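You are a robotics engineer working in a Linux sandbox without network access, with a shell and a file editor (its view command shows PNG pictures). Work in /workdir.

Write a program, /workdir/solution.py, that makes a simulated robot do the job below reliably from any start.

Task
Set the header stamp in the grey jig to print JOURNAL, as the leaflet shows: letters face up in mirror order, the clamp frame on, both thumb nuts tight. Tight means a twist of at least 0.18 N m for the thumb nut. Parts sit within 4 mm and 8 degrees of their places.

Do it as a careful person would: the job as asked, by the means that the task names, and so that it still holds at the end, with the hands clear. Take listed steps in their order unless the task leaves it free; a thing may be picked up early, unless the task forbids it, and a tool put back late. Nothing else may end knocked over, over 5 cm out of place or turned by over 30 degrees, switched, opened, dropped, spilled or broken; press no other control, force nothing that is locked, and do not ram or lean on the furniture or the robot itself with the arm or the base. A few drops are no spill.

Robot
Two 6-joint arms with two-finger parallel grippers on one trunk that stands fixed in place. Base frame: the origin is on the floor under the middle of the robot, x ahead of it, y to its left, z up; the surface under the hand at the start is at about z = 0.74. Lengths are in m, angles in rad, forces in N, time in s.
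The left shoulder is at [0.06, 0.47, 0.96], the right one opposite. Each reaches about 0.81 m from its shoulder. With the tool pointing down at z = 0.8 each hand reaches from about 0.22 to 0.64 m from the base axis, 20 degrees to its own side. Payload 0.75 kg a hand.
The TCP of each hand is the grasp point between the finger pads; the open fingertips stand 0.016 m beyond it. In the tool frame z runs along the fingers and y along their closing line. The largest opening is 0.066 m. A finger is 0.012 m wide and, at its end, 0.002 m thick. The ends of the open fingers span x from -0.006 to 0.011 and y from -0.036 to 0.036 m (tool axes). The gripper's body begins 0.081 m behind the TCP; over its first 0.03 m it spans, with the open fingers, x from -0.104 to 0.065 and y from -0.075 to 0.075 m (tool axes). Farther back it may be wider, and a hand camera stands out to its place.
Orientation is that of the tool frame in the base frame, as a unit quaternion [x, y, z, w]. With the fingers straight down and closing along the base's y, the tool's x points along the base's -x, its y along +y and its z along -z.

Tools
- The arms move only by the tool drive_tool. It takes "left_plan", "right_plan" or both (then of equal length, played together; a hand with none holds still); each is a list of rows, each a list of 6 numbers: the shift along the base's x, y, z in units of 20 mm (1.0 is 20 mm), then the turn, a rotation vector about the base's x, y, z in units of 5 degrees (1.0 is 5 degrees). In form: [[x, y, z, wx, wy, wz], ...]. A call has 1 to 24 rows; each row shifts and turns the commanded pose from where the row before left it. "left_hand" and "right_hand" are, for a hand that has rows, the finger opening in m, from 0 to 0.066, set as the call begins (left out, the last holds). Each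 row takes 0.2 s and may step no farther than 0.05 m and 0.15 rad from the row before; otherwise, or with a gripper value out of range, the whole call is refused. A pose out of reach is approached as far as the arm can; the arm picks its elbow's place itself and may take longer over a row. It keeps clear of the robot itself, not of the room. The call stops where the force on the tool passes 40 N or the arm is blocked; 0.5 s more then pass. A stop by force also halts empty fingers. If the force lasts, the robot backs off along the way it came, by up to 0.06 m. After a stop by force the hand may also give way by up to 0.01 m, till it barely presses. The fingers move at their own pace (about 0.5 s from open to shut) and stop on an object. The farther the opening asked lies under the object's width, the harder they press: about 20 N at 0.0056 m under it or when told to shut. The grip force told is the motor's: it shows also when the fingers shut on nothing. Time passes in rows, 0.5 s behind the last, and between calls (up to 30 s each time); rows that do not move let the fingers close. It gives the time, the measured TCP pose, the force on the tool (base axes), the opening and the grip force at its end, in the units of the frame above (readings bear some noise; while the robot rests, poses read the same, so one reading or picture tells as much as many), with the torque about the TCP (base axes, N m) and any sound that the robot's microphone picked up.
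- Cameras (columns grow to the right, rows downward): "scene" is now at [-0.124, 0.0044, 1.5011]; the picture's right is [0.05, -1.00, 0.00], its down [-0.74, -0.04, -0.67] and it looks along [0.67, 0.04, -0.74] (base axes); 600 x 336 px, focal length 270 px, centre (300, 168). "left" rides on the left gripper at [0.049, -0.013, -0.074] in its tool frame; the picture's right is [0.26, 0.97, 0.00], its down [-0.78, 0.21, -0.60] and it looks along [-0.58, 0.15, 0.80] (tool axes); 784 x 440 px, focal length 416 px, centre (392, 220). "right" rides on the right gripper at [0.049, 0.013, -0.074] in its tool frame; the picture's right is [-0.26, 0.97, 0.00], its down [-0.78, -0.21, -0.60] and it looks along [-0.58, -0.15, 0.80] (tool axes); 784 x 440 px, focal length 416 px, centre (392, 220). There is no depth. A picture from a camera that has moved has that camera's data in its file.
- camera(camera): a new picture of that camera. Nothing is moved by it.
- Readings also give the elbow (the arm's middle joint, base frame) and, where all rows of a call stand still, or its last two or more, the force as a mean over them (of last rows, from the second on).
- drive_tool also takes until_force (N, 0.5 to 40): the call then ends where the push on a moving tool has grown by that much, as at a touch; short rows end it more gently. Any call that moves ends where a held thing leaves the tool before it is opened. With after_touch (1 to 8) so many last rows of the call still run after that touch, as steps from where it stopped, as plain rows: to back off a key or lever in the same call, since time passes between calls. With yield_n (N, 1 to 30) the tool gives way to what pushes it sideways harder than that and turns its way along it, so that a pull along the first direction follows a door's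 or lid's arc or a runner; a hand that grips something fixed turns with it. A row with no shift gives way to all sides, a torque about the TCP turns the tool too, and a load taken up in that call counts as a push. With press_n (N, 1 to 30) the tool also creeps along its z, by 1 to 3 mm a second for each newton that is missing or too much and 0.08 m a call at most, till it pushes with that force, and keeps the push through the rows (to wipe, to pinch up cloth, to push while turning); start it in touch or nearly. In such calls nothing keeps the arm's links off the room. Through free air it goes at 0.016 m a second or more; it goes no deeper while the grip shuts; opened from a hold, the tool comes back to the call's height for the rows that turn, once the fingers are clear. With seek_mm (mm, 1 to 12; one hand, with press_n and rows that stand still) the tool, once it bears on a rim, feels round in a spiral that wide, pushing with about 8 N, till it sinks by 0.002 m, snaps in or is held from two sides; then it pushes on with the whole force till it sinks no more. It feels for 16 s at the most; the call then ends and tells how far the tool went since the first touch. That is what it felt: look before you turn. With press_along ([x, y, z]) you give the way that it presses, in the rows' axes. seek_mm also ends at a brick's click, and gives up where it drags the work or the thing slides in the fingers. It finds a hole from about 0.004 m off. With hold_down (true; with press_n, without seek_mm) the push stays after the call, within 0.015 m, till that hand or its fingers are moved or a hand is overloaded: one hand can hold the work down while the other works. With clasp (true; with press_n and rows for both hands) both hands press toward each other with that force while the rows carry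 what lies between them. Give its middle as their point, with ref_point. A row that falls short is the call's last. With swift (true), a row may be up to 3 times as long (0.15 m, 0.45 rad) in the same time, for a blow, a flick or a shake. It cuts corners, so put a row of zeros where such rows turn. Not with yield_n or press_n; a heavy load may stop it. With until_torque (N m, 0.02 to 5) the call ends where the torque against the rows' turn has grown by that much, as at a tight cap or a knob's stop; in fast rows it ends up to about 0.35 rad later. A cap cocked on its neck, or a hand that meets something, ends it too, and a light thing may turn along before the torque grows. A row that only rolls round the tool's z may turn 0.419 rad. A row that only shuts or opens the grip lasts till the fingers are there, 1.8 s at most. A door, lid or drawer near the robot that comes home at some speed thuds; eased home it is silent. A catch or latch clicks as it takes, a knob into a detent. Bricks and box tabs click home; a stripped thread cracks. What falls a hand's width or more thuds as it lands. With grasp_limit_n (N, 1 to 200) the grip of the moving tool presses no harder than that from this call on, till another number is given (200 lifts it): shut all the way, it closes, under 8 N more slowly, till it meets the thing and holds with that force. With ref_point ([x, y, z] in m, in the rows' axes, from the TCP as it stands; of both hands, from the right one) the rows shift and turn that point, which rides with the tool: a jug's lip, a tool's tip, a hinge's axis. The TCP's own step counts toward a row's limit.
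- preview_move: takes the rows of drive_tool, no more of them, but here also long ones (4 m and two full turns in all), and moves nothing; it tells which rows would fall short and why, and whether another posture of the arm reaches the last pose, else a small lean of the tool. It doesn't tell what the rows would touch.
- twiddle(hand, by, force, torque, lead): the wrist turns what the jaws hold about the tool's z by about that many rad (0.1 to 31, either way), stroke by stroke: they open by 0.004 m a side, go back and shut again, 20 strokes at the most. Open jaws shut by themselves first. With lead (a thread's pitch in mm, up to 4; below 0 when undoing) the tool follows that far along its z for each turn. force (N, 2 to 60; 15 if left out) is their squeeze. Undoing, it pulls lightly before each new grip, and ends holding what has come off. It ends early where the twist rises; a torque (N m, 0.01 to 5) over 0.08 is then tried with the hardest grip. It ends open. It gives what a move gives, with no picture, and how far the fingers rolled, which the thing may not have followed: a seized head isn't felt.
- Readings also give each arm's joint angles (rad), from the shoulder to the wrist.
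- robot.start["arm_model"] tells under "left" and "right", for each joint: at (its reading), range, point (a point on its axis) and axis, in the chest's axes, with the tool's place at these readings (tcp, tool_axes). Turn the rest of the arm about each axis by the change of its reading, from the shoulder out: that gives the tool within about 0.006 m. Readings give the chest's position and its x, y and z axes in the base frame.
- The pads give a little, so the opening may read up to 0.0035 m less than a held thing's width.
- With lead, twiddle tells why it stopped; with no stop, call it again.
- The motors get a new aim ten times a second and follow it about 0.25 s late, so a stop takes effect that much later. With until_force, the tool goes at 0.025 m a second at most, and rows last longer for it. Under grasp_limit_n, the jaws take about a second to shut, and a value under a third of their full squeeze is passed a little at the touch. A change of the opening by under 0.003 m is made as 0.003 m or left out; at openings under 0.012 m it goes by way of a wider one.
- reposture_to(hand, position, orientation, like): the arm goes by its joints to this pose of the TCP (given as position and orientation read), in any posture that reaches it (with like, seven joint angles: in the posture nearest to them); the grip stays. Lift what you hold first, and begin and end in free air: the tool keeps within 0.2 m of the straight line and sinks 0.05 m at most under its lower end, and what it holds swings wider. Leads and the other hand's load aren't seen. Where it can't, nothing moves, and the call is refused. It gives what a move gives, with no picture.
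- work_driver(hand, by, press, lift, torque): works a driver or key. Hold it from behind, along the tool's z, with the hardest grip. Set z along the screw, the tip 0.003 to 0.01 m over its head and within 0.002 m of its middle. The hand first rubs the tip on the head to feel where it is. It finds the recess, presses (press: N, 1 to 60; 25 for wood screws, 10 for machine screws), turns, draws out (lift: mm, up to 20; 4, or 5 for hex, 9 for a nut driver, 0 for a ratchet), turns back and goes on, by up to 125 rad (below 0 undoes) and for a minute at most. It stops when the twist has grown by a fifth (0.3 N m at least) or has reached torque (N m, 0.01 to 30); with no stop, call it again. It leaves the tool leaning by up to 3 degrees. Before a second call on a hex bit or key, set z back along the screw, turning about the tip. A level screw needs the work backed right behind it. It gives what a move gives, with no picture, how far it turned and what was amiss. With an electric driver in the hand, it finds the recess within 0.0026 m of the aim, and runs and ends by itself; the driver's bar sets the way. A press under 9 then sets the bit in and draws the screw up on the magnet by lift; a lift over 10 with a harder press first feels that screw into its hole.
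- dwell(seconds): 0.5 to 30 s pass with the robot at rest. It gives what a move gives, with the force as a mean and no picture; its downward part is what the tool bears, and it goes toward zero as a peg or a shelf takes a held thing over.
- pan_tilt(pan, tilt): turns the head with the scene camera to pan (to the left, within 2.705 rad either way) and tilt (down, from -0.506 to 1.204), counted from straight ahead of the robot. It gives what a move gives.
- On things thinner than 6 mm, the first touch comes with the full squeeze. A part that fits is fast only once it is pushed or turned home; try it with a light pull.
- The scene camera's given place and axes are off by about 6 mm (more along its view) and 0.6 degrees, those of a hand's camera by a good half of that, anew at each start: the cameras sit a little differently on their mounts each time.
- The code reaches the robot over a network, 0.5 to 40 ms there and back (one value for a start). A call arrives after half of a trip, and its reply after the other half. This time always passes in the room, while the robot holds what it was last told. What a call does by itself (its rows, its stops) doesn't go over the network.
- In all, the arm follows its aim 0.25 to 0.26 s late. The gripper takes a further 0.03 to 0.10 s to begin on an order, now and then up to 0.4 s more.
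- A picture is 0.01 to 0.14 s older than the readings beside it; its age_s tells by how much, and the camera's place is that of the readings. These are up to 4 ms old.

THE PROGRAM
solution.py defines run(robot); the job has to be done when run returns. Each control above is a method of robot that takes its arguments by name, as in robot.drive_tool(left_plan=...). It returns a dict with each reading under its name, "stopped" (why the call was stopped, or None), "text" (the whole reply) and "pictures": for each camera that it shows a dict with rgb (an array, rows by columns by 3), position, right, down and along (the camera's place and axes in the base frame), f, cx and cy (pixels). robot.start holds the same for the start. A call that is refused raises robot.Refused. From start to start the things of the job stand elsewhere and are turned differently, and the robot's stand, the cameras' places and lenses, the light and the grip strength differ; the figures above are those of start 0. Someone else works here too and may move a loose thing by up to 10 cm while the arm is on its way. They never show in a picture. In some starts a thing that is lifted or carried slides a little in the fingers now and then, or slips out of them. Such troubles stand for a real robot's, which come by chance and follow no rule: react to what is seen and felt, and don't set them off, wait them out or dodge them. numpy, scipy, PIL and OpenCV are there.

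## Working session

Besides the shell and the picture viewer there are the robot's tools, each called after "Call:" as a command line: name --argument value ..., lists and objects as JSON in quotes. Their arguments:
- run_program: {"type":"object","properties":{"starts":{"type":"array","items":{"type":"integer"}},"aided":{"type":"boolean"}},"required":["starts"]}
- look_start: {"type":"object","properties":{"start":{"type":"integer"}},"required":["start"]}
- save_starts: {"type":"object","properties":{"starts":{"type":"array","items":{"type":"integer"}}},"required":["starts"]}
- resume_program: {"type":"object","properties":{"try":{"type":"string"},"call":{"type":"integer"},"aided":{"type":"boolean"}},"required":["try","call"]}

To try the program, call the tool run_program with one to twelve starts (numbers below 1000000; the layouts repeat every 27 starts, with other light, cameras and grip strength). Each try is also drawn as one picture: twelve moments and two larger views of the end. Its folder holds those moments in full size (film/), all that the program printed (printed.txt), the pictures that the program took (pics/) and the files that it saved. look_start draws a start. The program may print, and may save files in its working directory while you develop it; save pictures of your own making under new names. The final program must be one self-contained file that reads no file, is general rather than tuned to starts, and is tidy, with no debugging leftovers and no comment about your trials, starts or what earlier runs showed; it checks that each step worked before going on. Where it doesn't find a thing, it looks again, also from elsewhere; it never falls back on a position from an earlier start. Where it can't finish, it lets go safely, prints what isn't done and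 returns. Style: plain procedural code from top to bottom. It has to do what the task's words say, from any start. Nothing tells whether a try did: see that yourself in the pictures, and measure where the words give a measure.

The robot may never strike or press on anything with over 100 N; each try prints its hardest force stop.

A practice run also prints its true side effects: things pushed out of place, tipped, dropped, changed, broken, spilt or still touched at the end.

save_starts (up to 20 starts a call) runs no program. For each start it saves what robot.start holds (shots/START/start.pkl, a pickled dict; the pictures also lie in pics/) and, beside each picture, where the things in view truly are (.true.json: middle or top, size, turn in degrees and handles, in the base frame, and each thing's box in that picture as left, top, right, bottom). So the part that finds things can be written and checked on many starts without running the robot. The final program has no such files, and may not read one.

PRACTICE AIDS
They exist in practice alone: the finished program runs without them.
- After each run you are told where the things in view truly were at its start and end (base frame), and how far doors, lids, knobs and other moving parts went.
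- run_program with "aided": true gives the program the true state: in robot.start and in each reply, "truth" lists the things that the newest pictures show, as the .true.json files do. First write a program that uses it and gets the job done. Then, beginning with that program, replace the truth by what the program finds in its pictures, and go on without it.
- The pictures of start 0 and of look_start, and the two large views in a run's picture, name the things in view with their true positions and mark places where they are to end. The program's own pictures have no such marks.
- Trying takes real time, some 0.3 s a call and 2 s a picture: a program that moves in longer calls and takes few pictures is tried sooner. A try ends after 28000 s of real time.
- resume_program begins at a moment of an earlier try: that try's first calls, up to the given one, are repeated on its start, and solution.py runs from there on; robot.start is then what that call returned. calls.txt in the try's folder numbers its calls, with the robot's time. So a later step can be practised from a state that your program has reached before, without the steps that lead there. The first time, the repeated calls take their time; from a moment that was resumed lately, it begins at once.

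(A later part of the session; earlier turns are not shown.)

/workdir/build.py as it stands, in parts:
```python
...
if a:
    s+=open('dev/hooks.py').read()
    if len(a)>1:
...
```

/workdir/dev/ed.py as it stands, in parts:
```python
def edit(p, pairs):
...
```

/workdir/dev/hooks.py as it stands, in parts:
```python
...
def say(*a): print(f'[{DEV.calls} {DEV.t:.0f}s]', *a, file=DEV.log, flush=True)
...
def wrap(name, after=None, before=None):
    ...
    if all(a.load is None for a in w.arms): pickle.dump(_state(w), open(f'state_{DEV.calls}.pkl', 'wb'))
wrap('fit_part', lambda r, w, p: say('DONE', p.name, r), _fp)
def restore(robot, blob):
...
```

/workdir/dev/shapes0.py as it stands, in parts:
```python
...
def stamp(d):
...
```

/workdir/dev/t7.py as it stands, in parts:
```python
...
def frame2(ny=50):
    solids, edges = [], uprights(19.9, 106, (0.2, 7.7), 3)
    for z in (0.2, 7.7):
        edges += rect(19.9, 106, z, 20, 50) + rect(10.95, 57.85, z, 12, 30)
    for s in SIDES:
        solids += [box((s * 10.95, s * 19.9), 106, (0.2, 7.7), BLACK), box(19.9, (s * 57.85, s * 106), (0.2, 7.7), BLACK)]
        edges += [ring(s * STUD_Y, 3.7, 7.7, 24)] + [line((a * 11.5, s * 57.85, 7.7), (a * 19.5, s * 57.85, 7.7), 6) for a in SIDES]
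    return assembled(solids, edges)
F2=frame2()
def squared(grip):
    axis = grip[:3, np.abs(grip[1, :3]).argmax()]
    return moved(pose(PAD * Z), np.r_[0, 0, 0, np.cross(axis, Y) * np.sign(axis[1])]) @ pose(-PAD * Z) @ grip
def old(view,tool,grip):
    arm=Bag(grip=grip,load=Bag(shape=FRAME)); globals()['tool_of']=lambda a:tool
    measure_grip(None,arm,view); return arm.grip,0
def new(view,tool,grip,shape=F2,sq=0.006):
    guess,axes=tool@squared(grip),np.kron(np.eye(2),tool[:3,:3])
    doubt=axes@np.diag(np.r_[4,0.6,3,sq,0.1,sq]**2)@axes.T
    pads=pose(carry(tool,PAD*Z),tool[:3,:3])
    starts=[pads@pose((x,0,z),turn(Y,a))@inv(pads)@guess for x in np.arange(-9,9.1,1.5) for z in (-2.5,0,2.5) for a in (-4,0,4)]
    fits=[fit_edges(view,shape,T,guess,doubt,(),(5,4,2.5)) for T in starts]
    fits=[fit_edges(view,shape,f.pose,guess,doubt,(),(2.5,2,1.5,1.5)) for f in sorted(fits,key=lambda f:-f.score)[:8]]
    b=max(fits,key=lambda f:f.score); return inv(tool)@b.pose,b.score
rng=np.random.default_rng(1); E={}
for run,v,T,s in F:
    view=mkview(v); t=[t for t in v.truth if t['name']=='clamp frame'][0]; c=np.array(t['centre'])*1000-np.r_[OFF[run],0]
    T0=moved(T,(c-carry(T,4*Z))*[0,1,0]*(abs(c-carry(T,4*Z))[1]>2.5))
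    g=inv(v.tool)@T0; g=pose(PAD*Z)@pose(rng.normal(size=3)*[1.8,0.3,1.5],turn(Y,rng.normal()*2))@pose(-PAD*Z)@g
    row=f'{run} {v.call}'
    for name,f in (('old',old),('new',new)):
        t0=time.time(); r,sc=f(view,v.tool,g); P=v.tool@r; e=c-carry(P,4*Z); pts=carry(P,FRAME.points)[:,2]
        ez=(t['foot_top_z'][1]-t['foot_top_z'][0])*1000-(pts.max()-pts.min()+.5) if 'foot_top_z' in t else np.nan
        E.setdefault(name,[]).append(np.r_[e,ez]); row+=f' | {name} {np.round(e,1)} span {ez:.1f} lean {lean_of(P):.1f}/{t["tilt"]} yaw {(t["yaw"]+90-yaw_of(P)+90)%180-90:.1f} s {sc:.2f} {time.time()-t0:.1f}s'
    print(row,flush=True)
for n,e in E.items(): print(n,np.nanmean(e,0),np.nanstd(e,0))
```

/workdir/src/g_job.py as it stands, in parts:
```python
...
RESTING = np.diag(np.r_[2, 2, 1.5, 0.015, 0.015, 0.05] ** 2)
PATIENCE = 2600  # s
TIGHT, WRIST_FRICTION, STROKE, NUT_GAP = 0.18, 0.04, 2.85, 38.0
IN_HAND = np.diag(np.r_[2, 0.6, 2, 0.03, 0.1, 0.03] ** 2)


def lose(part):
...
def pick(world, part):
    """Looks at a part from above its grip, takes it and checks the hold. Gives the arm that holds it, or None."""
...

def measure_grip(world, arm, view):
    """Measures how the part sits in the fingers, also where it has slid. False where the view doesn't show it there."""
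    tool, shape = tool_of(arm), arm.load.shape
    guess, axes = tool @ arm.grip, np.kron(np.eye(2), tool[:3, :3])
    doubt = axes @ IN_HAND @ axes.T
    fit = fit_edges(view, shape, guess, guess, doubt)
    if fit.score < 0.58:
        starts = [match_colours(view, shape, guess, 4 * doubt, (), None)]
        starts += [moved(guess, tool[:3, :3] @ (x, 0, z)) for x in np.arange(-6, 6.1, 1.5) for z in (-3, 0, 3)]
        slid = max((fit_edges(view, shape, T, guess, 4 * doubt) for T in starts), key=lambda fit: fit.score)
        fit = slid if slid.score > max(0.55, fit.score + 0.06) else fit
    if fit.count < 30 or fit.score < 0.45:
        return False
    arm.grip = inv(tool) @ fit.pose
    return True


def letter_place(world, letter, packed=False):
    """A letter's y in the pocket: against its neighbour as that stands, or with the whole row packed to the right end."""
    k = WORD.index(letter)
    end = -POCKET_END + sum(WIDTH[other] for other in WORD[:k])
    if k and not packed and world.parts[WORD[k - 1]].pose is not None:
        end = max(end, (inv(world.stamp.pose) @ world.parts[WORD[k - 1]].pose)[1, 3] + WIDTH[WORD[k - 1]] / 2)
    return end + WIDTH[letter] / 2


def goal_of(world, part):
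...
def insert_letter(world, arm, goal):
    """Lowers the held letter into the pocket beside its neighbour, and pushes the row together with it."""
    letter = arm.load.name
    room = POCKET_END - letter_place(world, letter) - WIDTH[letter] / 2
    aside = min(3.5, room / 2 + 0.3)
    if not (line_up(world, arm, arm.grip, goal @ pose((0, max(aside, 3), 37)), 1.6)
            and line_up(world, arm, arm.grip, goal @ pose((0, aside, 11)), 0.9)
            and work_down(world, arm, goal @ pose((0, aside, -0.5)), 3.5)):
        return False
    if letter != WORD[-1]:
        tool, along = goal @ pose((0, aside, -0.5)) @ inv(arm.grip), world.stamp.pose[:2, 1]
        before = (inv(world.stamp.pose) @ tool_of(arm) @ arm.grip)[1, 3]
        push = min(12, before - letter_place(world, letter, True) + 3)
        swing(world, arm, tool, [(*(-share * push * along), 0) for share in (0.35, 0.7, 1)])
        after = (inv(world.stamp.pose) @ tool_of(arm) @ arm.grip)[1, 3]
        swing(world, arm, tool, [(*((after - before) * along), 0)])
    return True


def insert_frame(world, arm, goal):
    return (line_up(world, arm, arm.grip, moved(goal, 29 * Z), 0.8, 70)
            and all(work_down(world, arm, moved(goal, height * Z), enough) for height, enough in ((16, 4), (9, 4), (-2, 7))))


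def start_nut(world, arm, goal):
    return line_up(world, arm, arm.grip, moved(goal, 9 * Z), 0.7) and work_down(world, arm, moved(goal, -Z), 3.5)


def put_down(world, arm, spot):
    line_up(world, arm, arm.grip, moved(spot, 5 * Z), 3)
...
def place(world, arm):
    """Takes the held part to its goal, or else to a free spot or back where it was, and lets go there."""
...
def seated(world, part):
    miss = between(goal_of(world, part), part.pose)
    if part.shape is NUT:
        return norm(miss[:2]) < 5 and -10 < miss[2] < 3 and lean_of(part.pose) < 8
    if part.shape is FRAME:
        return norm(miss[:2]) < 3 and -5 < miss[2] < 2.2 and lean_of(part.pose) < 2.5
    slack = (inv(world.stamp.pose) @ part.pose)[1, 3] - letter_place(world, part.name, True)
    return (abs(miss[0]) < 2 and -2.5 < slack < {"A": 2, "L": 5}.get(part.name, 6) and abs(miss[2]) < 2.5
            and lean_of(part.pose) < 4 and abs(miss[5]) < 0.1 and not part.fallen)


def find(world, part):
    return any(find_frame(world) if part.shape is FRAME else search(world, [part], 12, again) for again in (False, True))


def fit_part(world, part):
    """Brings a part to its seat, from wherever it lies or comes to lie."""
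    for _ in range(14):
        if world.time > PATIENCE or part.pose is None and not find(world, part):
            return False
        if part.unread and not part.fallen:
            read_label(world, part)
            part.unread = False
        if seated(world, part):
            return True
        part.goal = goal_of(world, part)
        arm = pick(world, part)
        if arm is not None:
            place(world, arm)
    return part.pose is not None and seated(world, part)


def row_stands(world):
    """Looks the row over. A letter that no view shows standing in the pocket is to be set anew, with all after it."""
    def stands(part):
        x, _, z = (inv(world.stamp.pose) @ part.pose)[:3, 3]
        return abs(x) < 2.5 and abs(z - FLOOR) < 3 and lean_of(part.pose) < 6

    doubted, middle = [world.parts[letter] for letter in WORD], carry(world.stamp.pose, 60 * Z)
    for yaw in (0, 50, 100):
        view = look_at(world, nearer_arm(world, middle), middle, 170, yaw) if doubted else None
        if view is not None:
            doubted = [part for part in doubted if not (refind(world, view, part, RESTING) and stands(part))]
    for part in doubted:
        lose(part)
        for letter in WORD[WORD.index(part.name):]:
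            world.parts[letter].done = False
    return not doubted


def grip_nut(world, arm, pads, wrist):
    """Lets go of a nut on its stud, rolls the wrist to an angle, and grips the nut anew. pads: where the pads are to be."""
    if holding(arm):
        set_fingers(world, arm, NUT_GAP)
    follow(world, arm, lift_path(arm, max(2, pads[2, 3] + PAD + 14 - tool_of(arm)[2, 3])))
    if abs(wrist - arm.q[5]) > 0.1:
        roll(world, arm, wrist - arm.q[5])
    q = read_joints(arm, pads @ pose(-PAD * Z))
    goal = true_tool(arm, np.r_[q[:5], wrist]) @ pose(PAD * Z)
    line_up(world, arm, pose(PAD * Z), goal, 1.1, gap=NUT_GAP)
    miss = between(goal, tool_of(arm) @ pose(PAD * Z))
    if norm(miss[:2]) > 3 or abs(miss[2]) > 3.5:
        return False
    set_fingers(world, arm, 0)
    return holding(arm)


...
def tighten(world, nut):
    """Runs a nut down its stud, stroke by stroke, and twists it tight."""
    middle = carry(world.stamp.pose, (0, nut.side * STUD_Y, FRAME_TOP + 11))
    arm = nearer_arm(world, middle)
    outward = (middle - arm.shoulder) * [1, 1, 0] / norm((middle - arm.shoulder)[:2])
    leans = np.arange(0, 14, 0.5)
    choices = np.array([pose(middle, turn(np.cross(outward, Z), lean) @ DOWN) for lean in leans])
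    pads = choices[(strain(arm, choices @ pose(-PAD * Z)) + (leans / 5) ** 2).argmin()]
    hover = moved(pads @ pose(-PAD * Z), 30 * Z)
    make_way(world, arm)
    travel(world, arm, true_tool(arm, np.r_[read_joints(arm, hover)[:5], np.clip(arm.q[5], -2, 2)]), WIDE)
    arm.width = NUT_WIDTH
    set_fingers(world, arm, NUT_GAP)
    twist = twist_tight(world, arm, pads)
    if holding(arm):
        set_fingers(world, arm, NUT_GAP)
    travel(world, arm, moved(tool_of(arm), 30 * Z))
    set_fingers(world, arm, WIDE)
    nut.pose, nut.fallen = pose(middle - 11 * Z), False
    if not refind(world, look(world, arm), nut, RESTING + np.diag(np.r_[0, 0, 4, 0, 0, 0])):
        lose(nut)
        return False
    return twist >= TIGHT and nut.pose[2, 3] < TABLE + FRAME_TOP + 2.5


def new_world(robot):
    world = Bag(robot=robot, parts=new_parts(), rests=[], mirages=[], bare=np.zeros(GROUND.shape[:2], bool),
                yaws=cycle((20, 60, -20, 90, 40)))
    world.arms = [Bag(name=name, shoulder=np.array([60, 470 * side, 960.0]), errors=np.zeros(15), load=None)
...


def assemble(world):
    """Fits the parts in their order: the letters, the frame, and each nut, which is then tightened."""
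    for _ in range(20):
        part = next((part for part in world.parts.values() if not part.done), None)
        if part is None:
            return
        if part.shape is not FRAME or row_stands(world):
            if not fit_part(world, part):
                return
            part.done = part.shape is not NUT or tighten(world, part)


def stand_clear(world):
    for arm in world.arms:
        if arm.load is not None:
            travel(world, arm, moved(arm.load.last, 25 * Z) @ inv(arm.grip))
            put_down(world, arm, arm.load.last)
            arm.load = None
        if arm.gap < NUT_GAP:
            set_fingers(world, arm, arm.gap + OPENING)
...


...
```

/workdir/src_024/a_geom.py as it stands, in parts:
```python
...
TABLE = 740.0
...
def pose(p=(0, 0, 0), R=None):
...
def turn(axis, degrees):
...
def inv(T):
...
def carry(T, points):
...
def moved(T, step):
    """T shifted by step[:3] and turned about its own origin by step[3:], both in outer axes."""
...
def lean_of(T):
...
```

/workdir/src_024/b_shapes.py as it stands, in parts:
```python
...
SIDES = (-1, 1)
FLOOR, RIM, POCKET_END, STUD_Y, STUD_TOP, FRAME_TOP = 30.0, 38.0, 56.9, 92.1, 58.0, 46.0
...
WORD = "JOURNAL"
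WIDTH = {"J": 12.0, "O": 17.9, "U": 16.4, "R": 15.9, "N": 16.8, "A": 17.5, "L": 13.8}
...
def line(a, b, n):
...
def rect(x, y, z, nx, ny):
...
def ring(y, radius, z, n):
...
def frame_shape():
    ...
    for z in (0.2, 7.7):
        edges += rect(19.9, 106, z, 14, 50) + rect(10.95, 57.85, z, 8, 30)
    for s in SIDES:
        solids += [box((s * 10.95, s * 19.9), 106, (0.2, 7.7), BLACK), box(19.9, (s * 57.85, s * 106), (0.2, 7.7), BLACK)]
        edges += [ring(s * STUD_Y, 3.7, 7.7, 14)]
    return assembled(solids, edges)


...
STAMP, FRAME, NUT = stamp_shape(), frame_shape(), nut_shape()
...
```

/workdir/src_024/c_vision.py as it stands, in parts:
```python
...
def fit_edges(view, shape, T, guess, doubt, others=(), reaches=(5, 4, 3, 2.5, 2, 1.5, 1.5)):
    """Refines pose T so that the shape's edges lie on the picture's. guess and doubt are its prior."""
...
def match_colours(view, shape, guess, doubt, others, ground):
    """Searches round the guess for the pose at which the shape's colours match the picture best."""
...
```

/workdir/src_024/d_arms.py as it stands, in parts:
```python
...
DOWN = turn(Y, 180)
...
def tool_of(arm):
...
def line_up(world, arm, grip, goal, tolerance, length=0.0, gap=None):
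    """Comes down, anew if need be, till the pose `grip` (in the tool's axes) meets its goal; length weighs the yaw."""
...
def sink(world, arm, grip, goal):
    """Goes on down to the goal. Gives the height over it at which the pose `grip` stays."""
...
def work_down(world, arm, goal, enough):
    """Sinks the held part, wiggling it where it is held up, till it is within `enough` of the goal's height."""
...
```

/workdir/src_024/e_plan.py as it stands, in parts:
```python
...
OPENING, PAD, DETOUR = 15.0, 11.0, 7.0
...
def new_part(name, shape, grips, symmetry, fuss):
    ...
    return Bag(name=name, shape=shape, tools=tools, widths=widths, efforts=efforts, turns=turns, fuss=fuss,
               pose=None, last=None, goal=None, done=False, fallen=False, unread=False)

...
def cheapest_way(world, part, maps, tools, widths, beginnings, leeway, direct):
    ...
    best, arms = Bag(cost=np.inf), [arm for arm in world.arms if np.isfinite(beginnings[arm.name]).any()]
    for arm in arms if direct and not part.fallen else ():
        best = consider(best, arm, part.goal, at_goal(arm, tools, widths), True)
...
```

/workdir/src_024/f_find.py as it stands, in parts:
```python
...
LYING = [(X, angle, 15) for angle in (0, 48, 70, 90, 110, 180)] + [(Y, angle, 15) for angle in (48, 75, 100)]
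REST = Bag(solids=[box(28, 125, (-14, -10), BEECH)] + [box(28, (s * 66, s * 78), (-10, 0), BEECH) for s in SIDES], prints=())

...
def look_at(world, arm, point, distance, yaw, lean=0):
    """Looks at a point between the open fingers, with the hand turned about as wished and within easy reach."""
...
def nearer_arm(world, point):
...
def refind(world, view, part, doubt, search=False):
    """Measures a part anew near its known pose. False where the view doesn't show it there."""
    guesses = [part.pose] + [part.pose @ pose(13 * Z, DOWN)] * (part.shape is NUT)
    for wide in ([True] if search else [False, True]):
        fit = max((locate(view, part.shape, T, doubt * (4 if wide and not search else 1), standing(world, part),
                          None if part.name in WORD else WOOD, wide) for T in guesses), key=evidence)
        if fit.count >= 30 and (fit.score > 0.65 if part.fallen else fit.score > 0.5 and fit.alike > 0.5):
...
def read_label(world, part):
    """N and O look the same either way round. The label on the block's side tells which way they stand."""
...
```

```bash
cd /workdir && cp -r src src_025 && cat > /tmp/e2.py <<'EOF'
import sys; sys.path.insert(0,'dev')
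from ed import edit
edit('src/b_shapes.py', [
('edges += rect(19.9, 106, z, 14, 50) + rect(10.95, 57.85, z, 8, 30)', 'edges += rect(19.9, 106, z, 20, 50) + rect(10.95, 57.85, z, 12, 30)'),
('edges += [ring(s * STUD_Y, 3.7, 7.7, 14)]', 'edges += [ring(s * STUD_Y, 3.7, 7.7, 24)] + [line((a * 11.5, s * 57.85, 7.7), (a * 19.5, s * 57.85, 7.7), 6) for a in SIDES]'),
])
edit('src/f_find.py', [
('''    guesses = [part.pose] + [part.pose @ pose(13 * Z, DOWN)] * (part.shape is NUT)
''', '''    guesses = [part.pose] + [part.pose @ pose(13 * Z, DOWN)] * (part.shape is NUT)
    if part.shape is FRAME and not search:
        guesses = [part.pose @ pose(slide * Y) for slide in SLIDES]
'''),
('REST = Bag(', 'SLIDES = np.arange(-9, 9.1, 1.5)\nREST = Bag('),
])
edit('src/e_plan.py', [
('done=False, fallen=False, unread=False)', 'done=False, fallen=False, unread=False, waits=False, tries=0)'),
('if direct and not part.fallen else ()', 'if direct and not (part.fallen or part.waits) else ()'),
])
edit('src/g_job.py', [
(('def measure_grip(', 'def letter_place('), '''def squared(grip):
    """A box's pose in the fingers with its sides flat on the pads."""
    axis = grip[:3, np.abs(grip[1, :3]).argmax()]
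    return moved(pose(PAD * Z), np.r_[0, 0, 0, np.cross(axis, Y) * np.sign(axis[1])]) @ pose(-PAD * Z) @ grip


def measure_grip(world, arm, view):
    """Measures how the part sits in the fingers, also where it has slid. False where the view doesn't show it there.

    The frame's long edges fit wherever it has slid along them, so its place is always searched for."""
    tool, shape, long = tool_of(arm), arm.load.shape, arm.load.shape is FRAME
    guess, axes, pads = tool @ (squared(arm.grip) if long else arm.grip), np.kron(np.eye(2), tool[:3, :3]), tool @ pose(PAD * Z)
    doubt = axes @ (LONG_IN_HAND if long else IN_HAND) @ axes.T
    fit = fit_edges(view, shape, guess, guess, doubt)
    if long or fit.score < 0.58:
        starts = [pads @ pose((x, 0, z), turn(Y, tilt)) @ inv(pads) @ guess
                  for x in SLIDES for z in (-3, 0, 3) for tilt in ((-4, 0, 4) if long else (0,))]
        starts.append(match_colours(view, shape, guess, 4 * doubt, (), None))
        slid = max((fit_edges(view, shape, T, guess, 4 * doubt) for T in starts), key=lambda fit: fit.score)
        fit = slid if slid.score > max(0.55, fit.score + (0.02 if long else 0.06)) else fit
    if fit.count < 30 or fit.score < 0.45:
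        return False
    arm.grip = inv(tool) @ fit.pose
    return True


def in_pocket(world, part):
    if part.pose is None or part.fallen:
        return False
    x, y, z = (inv(world.stamp.pose) @ part.pose)[:3, 3]
    return abs(x) < 2.5 and abs(y) < POCKET_END and abs(z - FLOOR) < 3 and lean_of(part.pose) < 6


def gap_for(world, letter):
    """How much wider than a letter its gap in the row is, and the later letter, if any, that ends the gap."""
    later = next((part for part in map(world.parts.get, WORD[WORD.index(letter) + 1:]) if in_pocket(world, part)), None)
    end = POCKET_END if later is None else (inv(world.stamp.pose) @ later.pose)[1, 3] - WIDTH[later.name] / 2
    return end - letter_place(world, letter) - WIDTH[letter] / 2, later


'''),
('IN_HAND = np.diag(np.r_[2, 0.6, 2, 0.03, 0.1, 0.03] ** 2)', '''IN_HAND = np.diag(np.r_[2, 0.6, 2, 0.03, 0.1, 0.03] ** 2)
LONG_IN_HAND = np.diag(np.r_[2, 0.4, 1.5, 0.003, 0.05, 0.003] ** 2)
FRAME_AIMS = [(0, -0.8, 0), (0, -0.8, 0), (-1, -0.8, 0), (1, -0.8, 0), (0, -1.8, 0), (0, 0.5, 0)]'''),
('''    room = POCKET_END - letter_place(world, letter) - WIDTH[letter] / 2
    aside = min(3.5, room / 2 + 0.3)
''', '''    aside = min(3.5, gap_for(world, letter)[0] / 2 + 0.3)
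'''),
(('def insert_frame(', 'def start_nut('), '''def insert_frame(world, arm, goal):
    """Lowers the frame over the letters and works it down the studs. It isn't wiggled on top of the letters: they would tip."""
    entry = moved(goal, next(world.frame_aims))
    if not line_up(world, arm, arm.grip, moved(entry, 29 * Z), 0.8, 70) or sink(world, arm, arm.grip, moved(entry, 12 * Z)) > 5.5:
        return False
    arm.load.waits = True
    return work_down(world, arm, moved(goal, 8 * Z), 4) and work_down(world, arm, moved(goal, -2 * Z), 5.3)


'''),
(('    slack = (inv(world.stamp.pose) @ part.pose)[1, 3] - letter_place(world, part.name, True)', 'def find(world, part)'),
'''    slack = (inv(world.stamp.pose) @ part.pose)[1, 3] - letter_place(world, part.name, True)
    most = 2 if part.name == WORD[-2] and not in_pocket(world, world.parts[WORD[-1]]) else 6
    return in_pocket(world, part) and -2.5 < slack < most and lean_of(part.pose) < 4 and abs(miss[5]) < 0.1 and not part.waits


'''),
(('def fit_part(', 'def grip_nut('), '''def row_stands(world):
    """Looks the row over. A letter that no view shows standing in the pocket is to be set anew, with all after it."""
    doubted, middle = [world.parts[letter] for letter in WORD], carry(world.stamp.pose, 60 * Z)
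    for yaw in (0, 50, 100):
        view = look_at(world, nearer_arm(world, middle), middle, 170, yaw) if doubted else None
        if view is not None:
            doubted = [part for part in doubted if not (refind(world, view, part, RESTING) and in_pocket(world, part))]
    for part in doubted:
        lose(part)
        for letter in WORD[WORD.index(part.name):]:
            world.parts[letter].done = False
    return not doubted


def bring_nearer(world, part):
    """Moves a part toward its seat, or first a later letter out of its gap."""
    if part.name in WORD:
        room, later = gap_for(world, part.name)
        if later is not None and room < 2.2:
            part, later.waits = later, True
    part.goal, part.tries = goal_of(world, part), part.tries + 1
    arm = pick(world, part)
    if arm is not None:
        place(world, arm)


'''),
(('def assemble(', 'def stand_clear('), '''def assemble(world):
    """Fits the parts in their order, from wherever they lie or come to lie: the letters, the frame, and each nut.

    The frame only goes on a row that was just seen to stand; off its seat on the stamp, it goes to the table first."""
    while world.time < PATIENCE and all(part.tries < 14 for part in world.parts.values()):
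        part = next((part for part in world.parts.values() if not part.done), None)
        if part is None or part.pose is None and not find(world, part):
            return
        if part.unread and not part.fallen:
            read_label(world, part)
            part.unread = False
        part.waits = part.shape is FRAME and part.pose[2, 3] > TABLE + 25
        if seated(world, part):
            part.done = part.shape is not NUT or tighten(world, part)
        elif part.shape is not FRAME or part.waits or row_stands(world):
            bring_nearer(world, part)


'''),
('yaws=cycle((20, 60, -20, 90, 40)))', 'yaws=cycle((20, 60, -20, 90, 40)), frame_aims=cycle(FRAME_AIMS))'),
('''    middle = carry(world.stamp.pose, (0, nut.side * STUD_Y, FRAME_TOP + 11))
''', '''    middle, nut.tries = carry(world.stamp.pose, (0, nut.side * STUD_Y, FRAME_TOP + 11)), nut.tries + 2
'''),
])
edit('dev/hooks.py', [
("wrap('fit_part', lambda r, w, p: say('DONE', p.name, r), _fp)", "wrap('bring_nearer', None, _fp)"),
("yaws=cycle((20, 60, -20, 90, 40)))", "yaws=cycle((20, 60, -20, 90, 40)), frame_aims=cycle(FRAME_AIMS))"),
])
EOF
python3 /tmp/e2.py && cat dev/x3.py | head -30; cat build.py
```

```text
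def drop(w, name, where, R=np.eye(3), moving=None, test=False):
    p = w.parts[name]; arm = None
    for _ in range(3):
        if p.pose is None: find_frame(w) if p.shape is FRAME else search(w, [p], 6)
        if p.pose is None: return
        p.goal = w.stamp.pose @ pose((0, 0, FLOOR + 10)) if name in WORD and not test else goal_of(w, p)
        start = p.pose
        arm = pick(w, p)
        if arm: break
    if not arm: return
    if test:
        for _ in range(2):
            travel(w, arm, moved(p.goal, 55 * Z) @ inv(arm.grip))
            line_up(w, arm, arm.grip, p.goal @ pose((0, 3, 37)), 1.0); line_up(w, arm, arm.grip, p.goal @ pose((0, 3, 11)), 0.6)
    T = pose(where(start), R @ start[:3, :3]) if not test else p.goal @ pose((6, 8, 30))
    travel(w, arm, T @ inv(arm.grip))
    if moving is None: set_fingers(w, arm, 66)
    else: drive(w, arm, [np.r_[moving, 0, 0, 0]], 66)
    arm.load = None; at = T[:3, 3] * [1, 1, 0] + TABLE * Z
    kind = 'letter block' if name in WORD else 'clamp frame' if name == 'frame' else 'thumb nut'
    for n, yaw in enumerate((20, 100, -60)):
        look_at(w, nearer_arm(w, at), at, (270, 220, 180)[n], yaw, 10)
        L = [t for t in DEV.truth if t['name'] == kind and not any(q.pose is not None and norm(np.array(t['centre'][:2]) * 1000 - q.pose[:2, 3]) < 14 for q in w.parts.values())
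             and not any(norm(np.array(t['centre']) * 1000 - c) < 8 for c in DEV.fallen)]
        say('DROPPED', name, T[:3, 3], L)
        if L: at = np.array(L[0]['centre']) * 1000
    DEV.fallen.append(at)
def experiment(w):
    take_readings(w, w.robot.start); DEV.fallen = []
import sys,glob,base64,re
s=''.join(open(f).read() for f in sorted(glob.glob('src/*.py')))
a=sys.argv[1:]
if a:
    s+=open('dev/hooks.py').read()
    if len(a)>1:
        s+=f"\nSTATE={base64.b64encode(open(a[1],'rb').read())!r}\nCALL={re.findall(r'[0-9]+',a[1])[-1]}\n"+open(a[2]).read()
compile(s,'solution.py','exec');open('solution.py','w').write(s);print(len(s.split('\n')),'lines')
```

```bash
cd /workdir; ls; wc -l src/*.py; cat build.py; cat dev/hooks.py
```

```text
build.py
dev
pics
runs
shots
solution.py
src
src_015
src_016
src_021
src_024
src_025
start0
v
   60 src/a_geom.py
   96 src/b_kin.py
  132 src/b_shapes.py
  227 src/c_vision.py
  211 src/d_arms.py
  212 src/e_plan.py
  392 src/f_find.py
  363 src/g_job.py
 1693 total
import sys,glob,base64,re
s=''.join(open(f).read() for f in sorted(glob.glob('src/*.py')))
a=sys.argv[1:]
if a:
    s+=open('dev/hooks.py').read()
    if len(a)>1:
        s+=f"\nSTATE={base64.b64encode(open(a[1],'rb').read())!r}\nCALL={re.findall(r'[0-9]+',a[1])[-1]}\n"+open(a[2]).read()
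compile(s,'solution.py','exec');open('solution.py','w').write(s);print(len(s.split('\n')),'lines')


# ======== dev hooks
import pickle, time, traceback, base64
DEV = Bag(log=open('log.txt', 'w'), calls=0, t=0, truth=[], n=0, world=None, views=[], t0=time.time())
np.set_printoptions(precision=2, suppress=True, linewidth=200)
def say(*a): print(f'[{DEV.calls} {DEV.t:.0f}s]', *a, file=DEV.log, flush=True)
def fmt(s): return ' '.join(f'{v:.1f}' for v in np.r_[s[:3], np.degrees(s[3:])])
def pp(T): return 'None' if T is None else fmt(between(np.eye(4), T))
class Proxy:
    def __init__(s, r): s.r = r; s.start = r.start; s.Refused = r.Refused
    def __getattr__(s, k):
        def f(**kw):
            r = getattr(s.r, k)(**kw); DEV.calls += 1; DEV.t = r.get('t', DEV.t); DEV.last = r
            if r.get('truth'): DEV.truth = r['truth']
            extra = [l for l in r['text'].split('\n') if not l.startswith(('t:', 'left_', 'right_', 'chest', 'head', 'left joints', 'right joints', 'stops so far')) and l.strip()]
            if k != 'camera' and (extra or r['stopped']): say('   !', k, r['stopped'], ' | '.join(extra)[:420])
            return r
        return f
def true_miss(T, shape):
    name, z = ('thumb nut', 6.5) if shape is NUT else ('clamp frame', 4) if shape is FRAME else ('header stamp block', 0) if shape is STAMP else ('letter block', 16.5)
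    c = carry(T, z * Z); L = [t for t in DEV.truth if t['name'] == name]
    if not L: return ''
    t = min(L, key=lambda t: norm(np.array(t['centre']) * 1000 - c))
    return f"| truth-est {np.round(np.array(t['centre']) * 1000 - c, 1)} yaw {(t['yaw'] + 90 - yaw_of(T) + 90) % 180 - 90:.1f} tilt {t.get('tilt')}"
def snap(view, items, tag, sc=1):
    im = cv2.resize(np.ascontiguousarray(view.rgb[:, :, ::-1]).astype(np.uint8), None, fx=sc, fy=sc, interpolation=cv2.INTER_CUBIC)
    for k, (sh, T) in enumerate(items):
        P, _ = seen_edges(view, sh, T, [i for j, i in enumerate(items) if j != k])
        for u in (project(view, carry(T, P)) + .5) * sc - .5: cv2.circle(im, tuple(int(x) for x in np.round(u * 16)), 9, [(0, 255, 0), (255, 255, 0), (0, 255, 255)][k % 3], -1, cv2.LINE_AA, 4)
    cv2.putText(im, f'{DEV.calls} {tag}', (3, 14), 0, .5, (0, 255, 255), 1); cv2.imwrite(f'd{DEV.calls:03d}_{tag}.jpg', im)
def wrap(name, after=None, before=None):
    if name not in globals(): return
    f = globals()[name]
    def g(*a, **k):
        if before: before(*a, **k)
        r = f(*a, **k)
        if after: after(r, *a, **k)
        return r
    globals()[name] = g
DEV.fits = []
def _loc(r, *a, **k): DEV.fit = r; DEV.fits = DEV.fits[-60:] + [r]
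wrap('locate', _loc); wrap('fit_edges', _loc)
def fs(): return f'score {DEV.fit.score:.2f} alike {getattr(DEV.fit, "alike", 0):.2f} n {DEV.fit.count}'
def _bs(w, arm, v): DEV.fit = None; DEV.sp = w.stamp.pose
def _ss(r, w, arm, v):
    if DEV.fit: say('  stamp', arm.name, r, fs(), 'seen-model', fmt(between(DEV.sp, DEV.fit.pose)), 'rest', fmt(between(w.stamp.pose, true_camera(arm, arm.q) @ w.sights[-1].pose)) if r else '')
wrap('sight_stamp', _ss, _bs)
def _lk(v, w, arm): DEV.views.append(Bag(call=DEV.calls, rgb=v.rgb.astype(np.uint8), cam=v.cam, f=v.f, centre=v.centre, tool=tool_of(arm), gap=arm.gap, arm=arm.name, truth=DEV.truth))
wrap('look', _lk)
def _br(w, v, p, *a, **k): DEV.was = p.pose
def _rf(r, w, v, p, *a, **k):
    if r: DEV.fit = next(f for f in DEV.fits if f.pose is p.pose)
    say('  refind', p.name, r, fs(), 'moved', fmt(between(DEV.was, DEV.fit.pose)), true_miss(DEV.fit.pose, p.shape)); snap(v, [(p.shape, DEV.fit.pose)] + standing(w, p), 'refind')
wrap('refind', _rf, _br)
def _bg(w, arm, v): DEV.was = tool_of(arm) @ arm.grip; DEV.fits = []
def _mg(r, w, arm, v):
    DEV.fit = min(DEV.fits, key=lambda f: norm(between(f.pose, tool_of(arm) @ arm.grip))) if r else max(DEV.fits, key=lambda f: f.score)
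    say('  grip', r, fs(), 'moved', fmt(between(DEV.was, DEV.fit.pose)), f'gap {arm.gap:.1f}', true_miss(DEV.fit.pose, arm.load.shape)); snap(v, [(arm.load.shape, DEV.fit.pose)] + standing(w), 'grip')
wrap('measure_grip', _mg, _bg)
def _bn(w, v, *a): DEV.known = {n: p.pose for n, p in w.parts.items()}
def _nt(r, w, v, *a):
    for n, p in w.parts.items():
        if p.pose is not DEV.known[n]: say('  noticed', n, 'FALLEN' * bool(p.fallen), pp(p.pose), f'lean {lean_of(p.pose):.0f}', true_miss(p.pose, p.shape)); p.last is not None and snap(v, [(p.shape, p.pose)], 'notice')
wrap('notice', _nt, _bn)
def _pl(r, w, x, *a): say(' plan', x.name, 'NONE' if not np.isfinite(r.cost) else f'{r.arm.name} cost {r.cost:.1f} final {r.final} w {r.width} tool in part {np.round(inv(r.grip)[:3, 3], 1)} z {np.round(inv(r.grip)[:3, 2], 2)} x {np.round(inv(r.grip)[:3, 0], 1)} to {pp(r.place)} lean {lean_of(r.place):.0f}')
wrap('plan_pick', _pl); wrap('plan_place', _pl)
wrap('learn_miss', lambda r, arm, T, g: g < .89 and say('      miss', fmt(between(T, tool_of(arm))), f'elbow {arm.q[2] - BENT:.2f}'))
wrap('line_up', lambda r, w, arm, grip, goal, *a, **k: say('   line_up', r, fmt(between(goal, tool_of(arm) @ grip)), f'z {goal[2, 3] - TABLE:.1f}'))
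wrap('sink', lambda r, w, arm, grip, goal: say('   sink', fmt(between(goal, tool_of(arm) @ grip)), 'in stamp', pp(inv(w.stamp.pose) @ tool_of(arm) @ grip)))
wrap('travel', lambda r, w, arm, T, *a, **k: say('    travel', arm.name, r, np.round(T[:3, 3]), 'miss', fmt(between(T, tool_of(arm))), f'gap {arm.gap:.1f}'))
wrap('set_fingers', lambda r, w, arm, g: say('   fingers', g, f'-> {arm.gap:.1f} force', DEV.last[arm.name + '_grasp_force']))
wrap('seated', lambda r, w, p: say(' SEATED', p.name, r, fmt(between(goal_of(w, p), p.pose)), 'in stamp', pp(inv(w.stamp.pose) @ p.pose)))
wrap('roll', lambda r, w, arm, a, **k: a > 0 and say(f'   roll {a:.2f}', r, f'q5 {arm.q[5]:.2f} twist {arm.twist:.2f} gap {arm.gap:.1f} pads', np.round(carry(inv(w.stamp.pose) @ tool_of(arm), PAD * Z), 1)))
wrap('swing', lambda r, w, arm, T, sh: say('   swing', len(sh), np.round(sh[-1 if len(sh) < 5 else 0], 1), 'in stamp', pp(inv(w.stamp.pose) @ tool_of(arm) @ arm.grip)))
wrap('row_stands', lambda r, w: say('ROW', r)); wrap('read_label', lambda r, w, p: say(' LABEL', p.name, p.unread, pp(p.pose)))
wrap('twist_tight', lambda r, *a: say(f' TWIST {r:.2f}'))
wrap('tighten', lambda r, w, p: say('TIGHT', p.name, r, p.pose is not None and (pp(inv(w.stamp.pose) @ p.pose), true_miss(p.pose, NUT)), [t['yaw'] for t in DEV.truth if t['name'] == 'thumb nut']), lambda w, p: _fp(w, p))
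wrap('bend_elbow', lambda r, w, a: say('   BEND', a.name, a.q))
wrap('scan', lambda r, v, sh, *a: say(' scan', [pp(T) for T in r]))
wrap('find_stamp', lambda r, w: say('STAMP', r, pp(w.stamp.pose), [a.errors * np.r_[[1e3] * 6, [1] * 6, [1e3] * 3] for a in w.arms]))
def _state(w):
    return dict(stamp=w.stamp, sights=w.sights, arms=w.arms, doubt=w.doubt, bare=np.packbits(w.bare), rests=[T for _, T in w.rests],
                parts={n: {k: v for k, v in vars(p).items() if k not in ('shape', 'tools', 'widths', 'efforts', 'turns', 'fuss')} for n, p in w.parts.items()})
def _fp(w, p):
    say('PART', p.name, f'real {time.time() - DEV.t0:.0f}s cpu {time.process_time():.0f}s'); DEV.world = w
    if all(a.load is None for a in w.arms): pickle.dump(_state(w), open(f'state_{DEV.calls}.pkl', 'wb'))
wrap('bring_nearer', None, _fp)
def restore(robot, blob):
    s = pickle.loads(base64.b64decode(blob)); w = Bag(robot=robot, parts=new_parts(), stamp=s['stamp'], sights=s['sights'], arms=s['arms'], doubt=s['doubt'], rests=[(REST, T) for T in s['rests']], mirages=[], yaws=cycle((20, 60, -20, 90, 40)), frame_aims=cycle(FRAME_AIMS))
    w.bare = np.unpackbits(s['bare'])[:GROUND[..., 0].size].reshape(GROUND.shape[:2]) > 0
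    take_readings(w, robot.start)
    for a in w.arms: a.miss = getattr(a, 'miss', np.zeros(6))
    for n, d in s['parts'].items():
        vars(w.parts[n]).update(d)
        if n in WORD and w.parts[n].fallen: w.parts[n].shape = BLANKS[n]
    return w
_run = run
def run(robot):
    try:
        if 'STATE' in globals():
            DEV.calls = CALL; w = restore(Proxy(robot), STATE)
            experiment(w)
        else: _run(Proxy(robot))
    except Exception:
        say(traceback.format_exc()); print(traceback.format_exc()[-600:])
    say('END', f'real {time.time() - DEV.t0:.0f}s cpu {time.process_time():.0f}s')
    pickle.dump(DEV.views, open('views.pkl', 'wb'))
```

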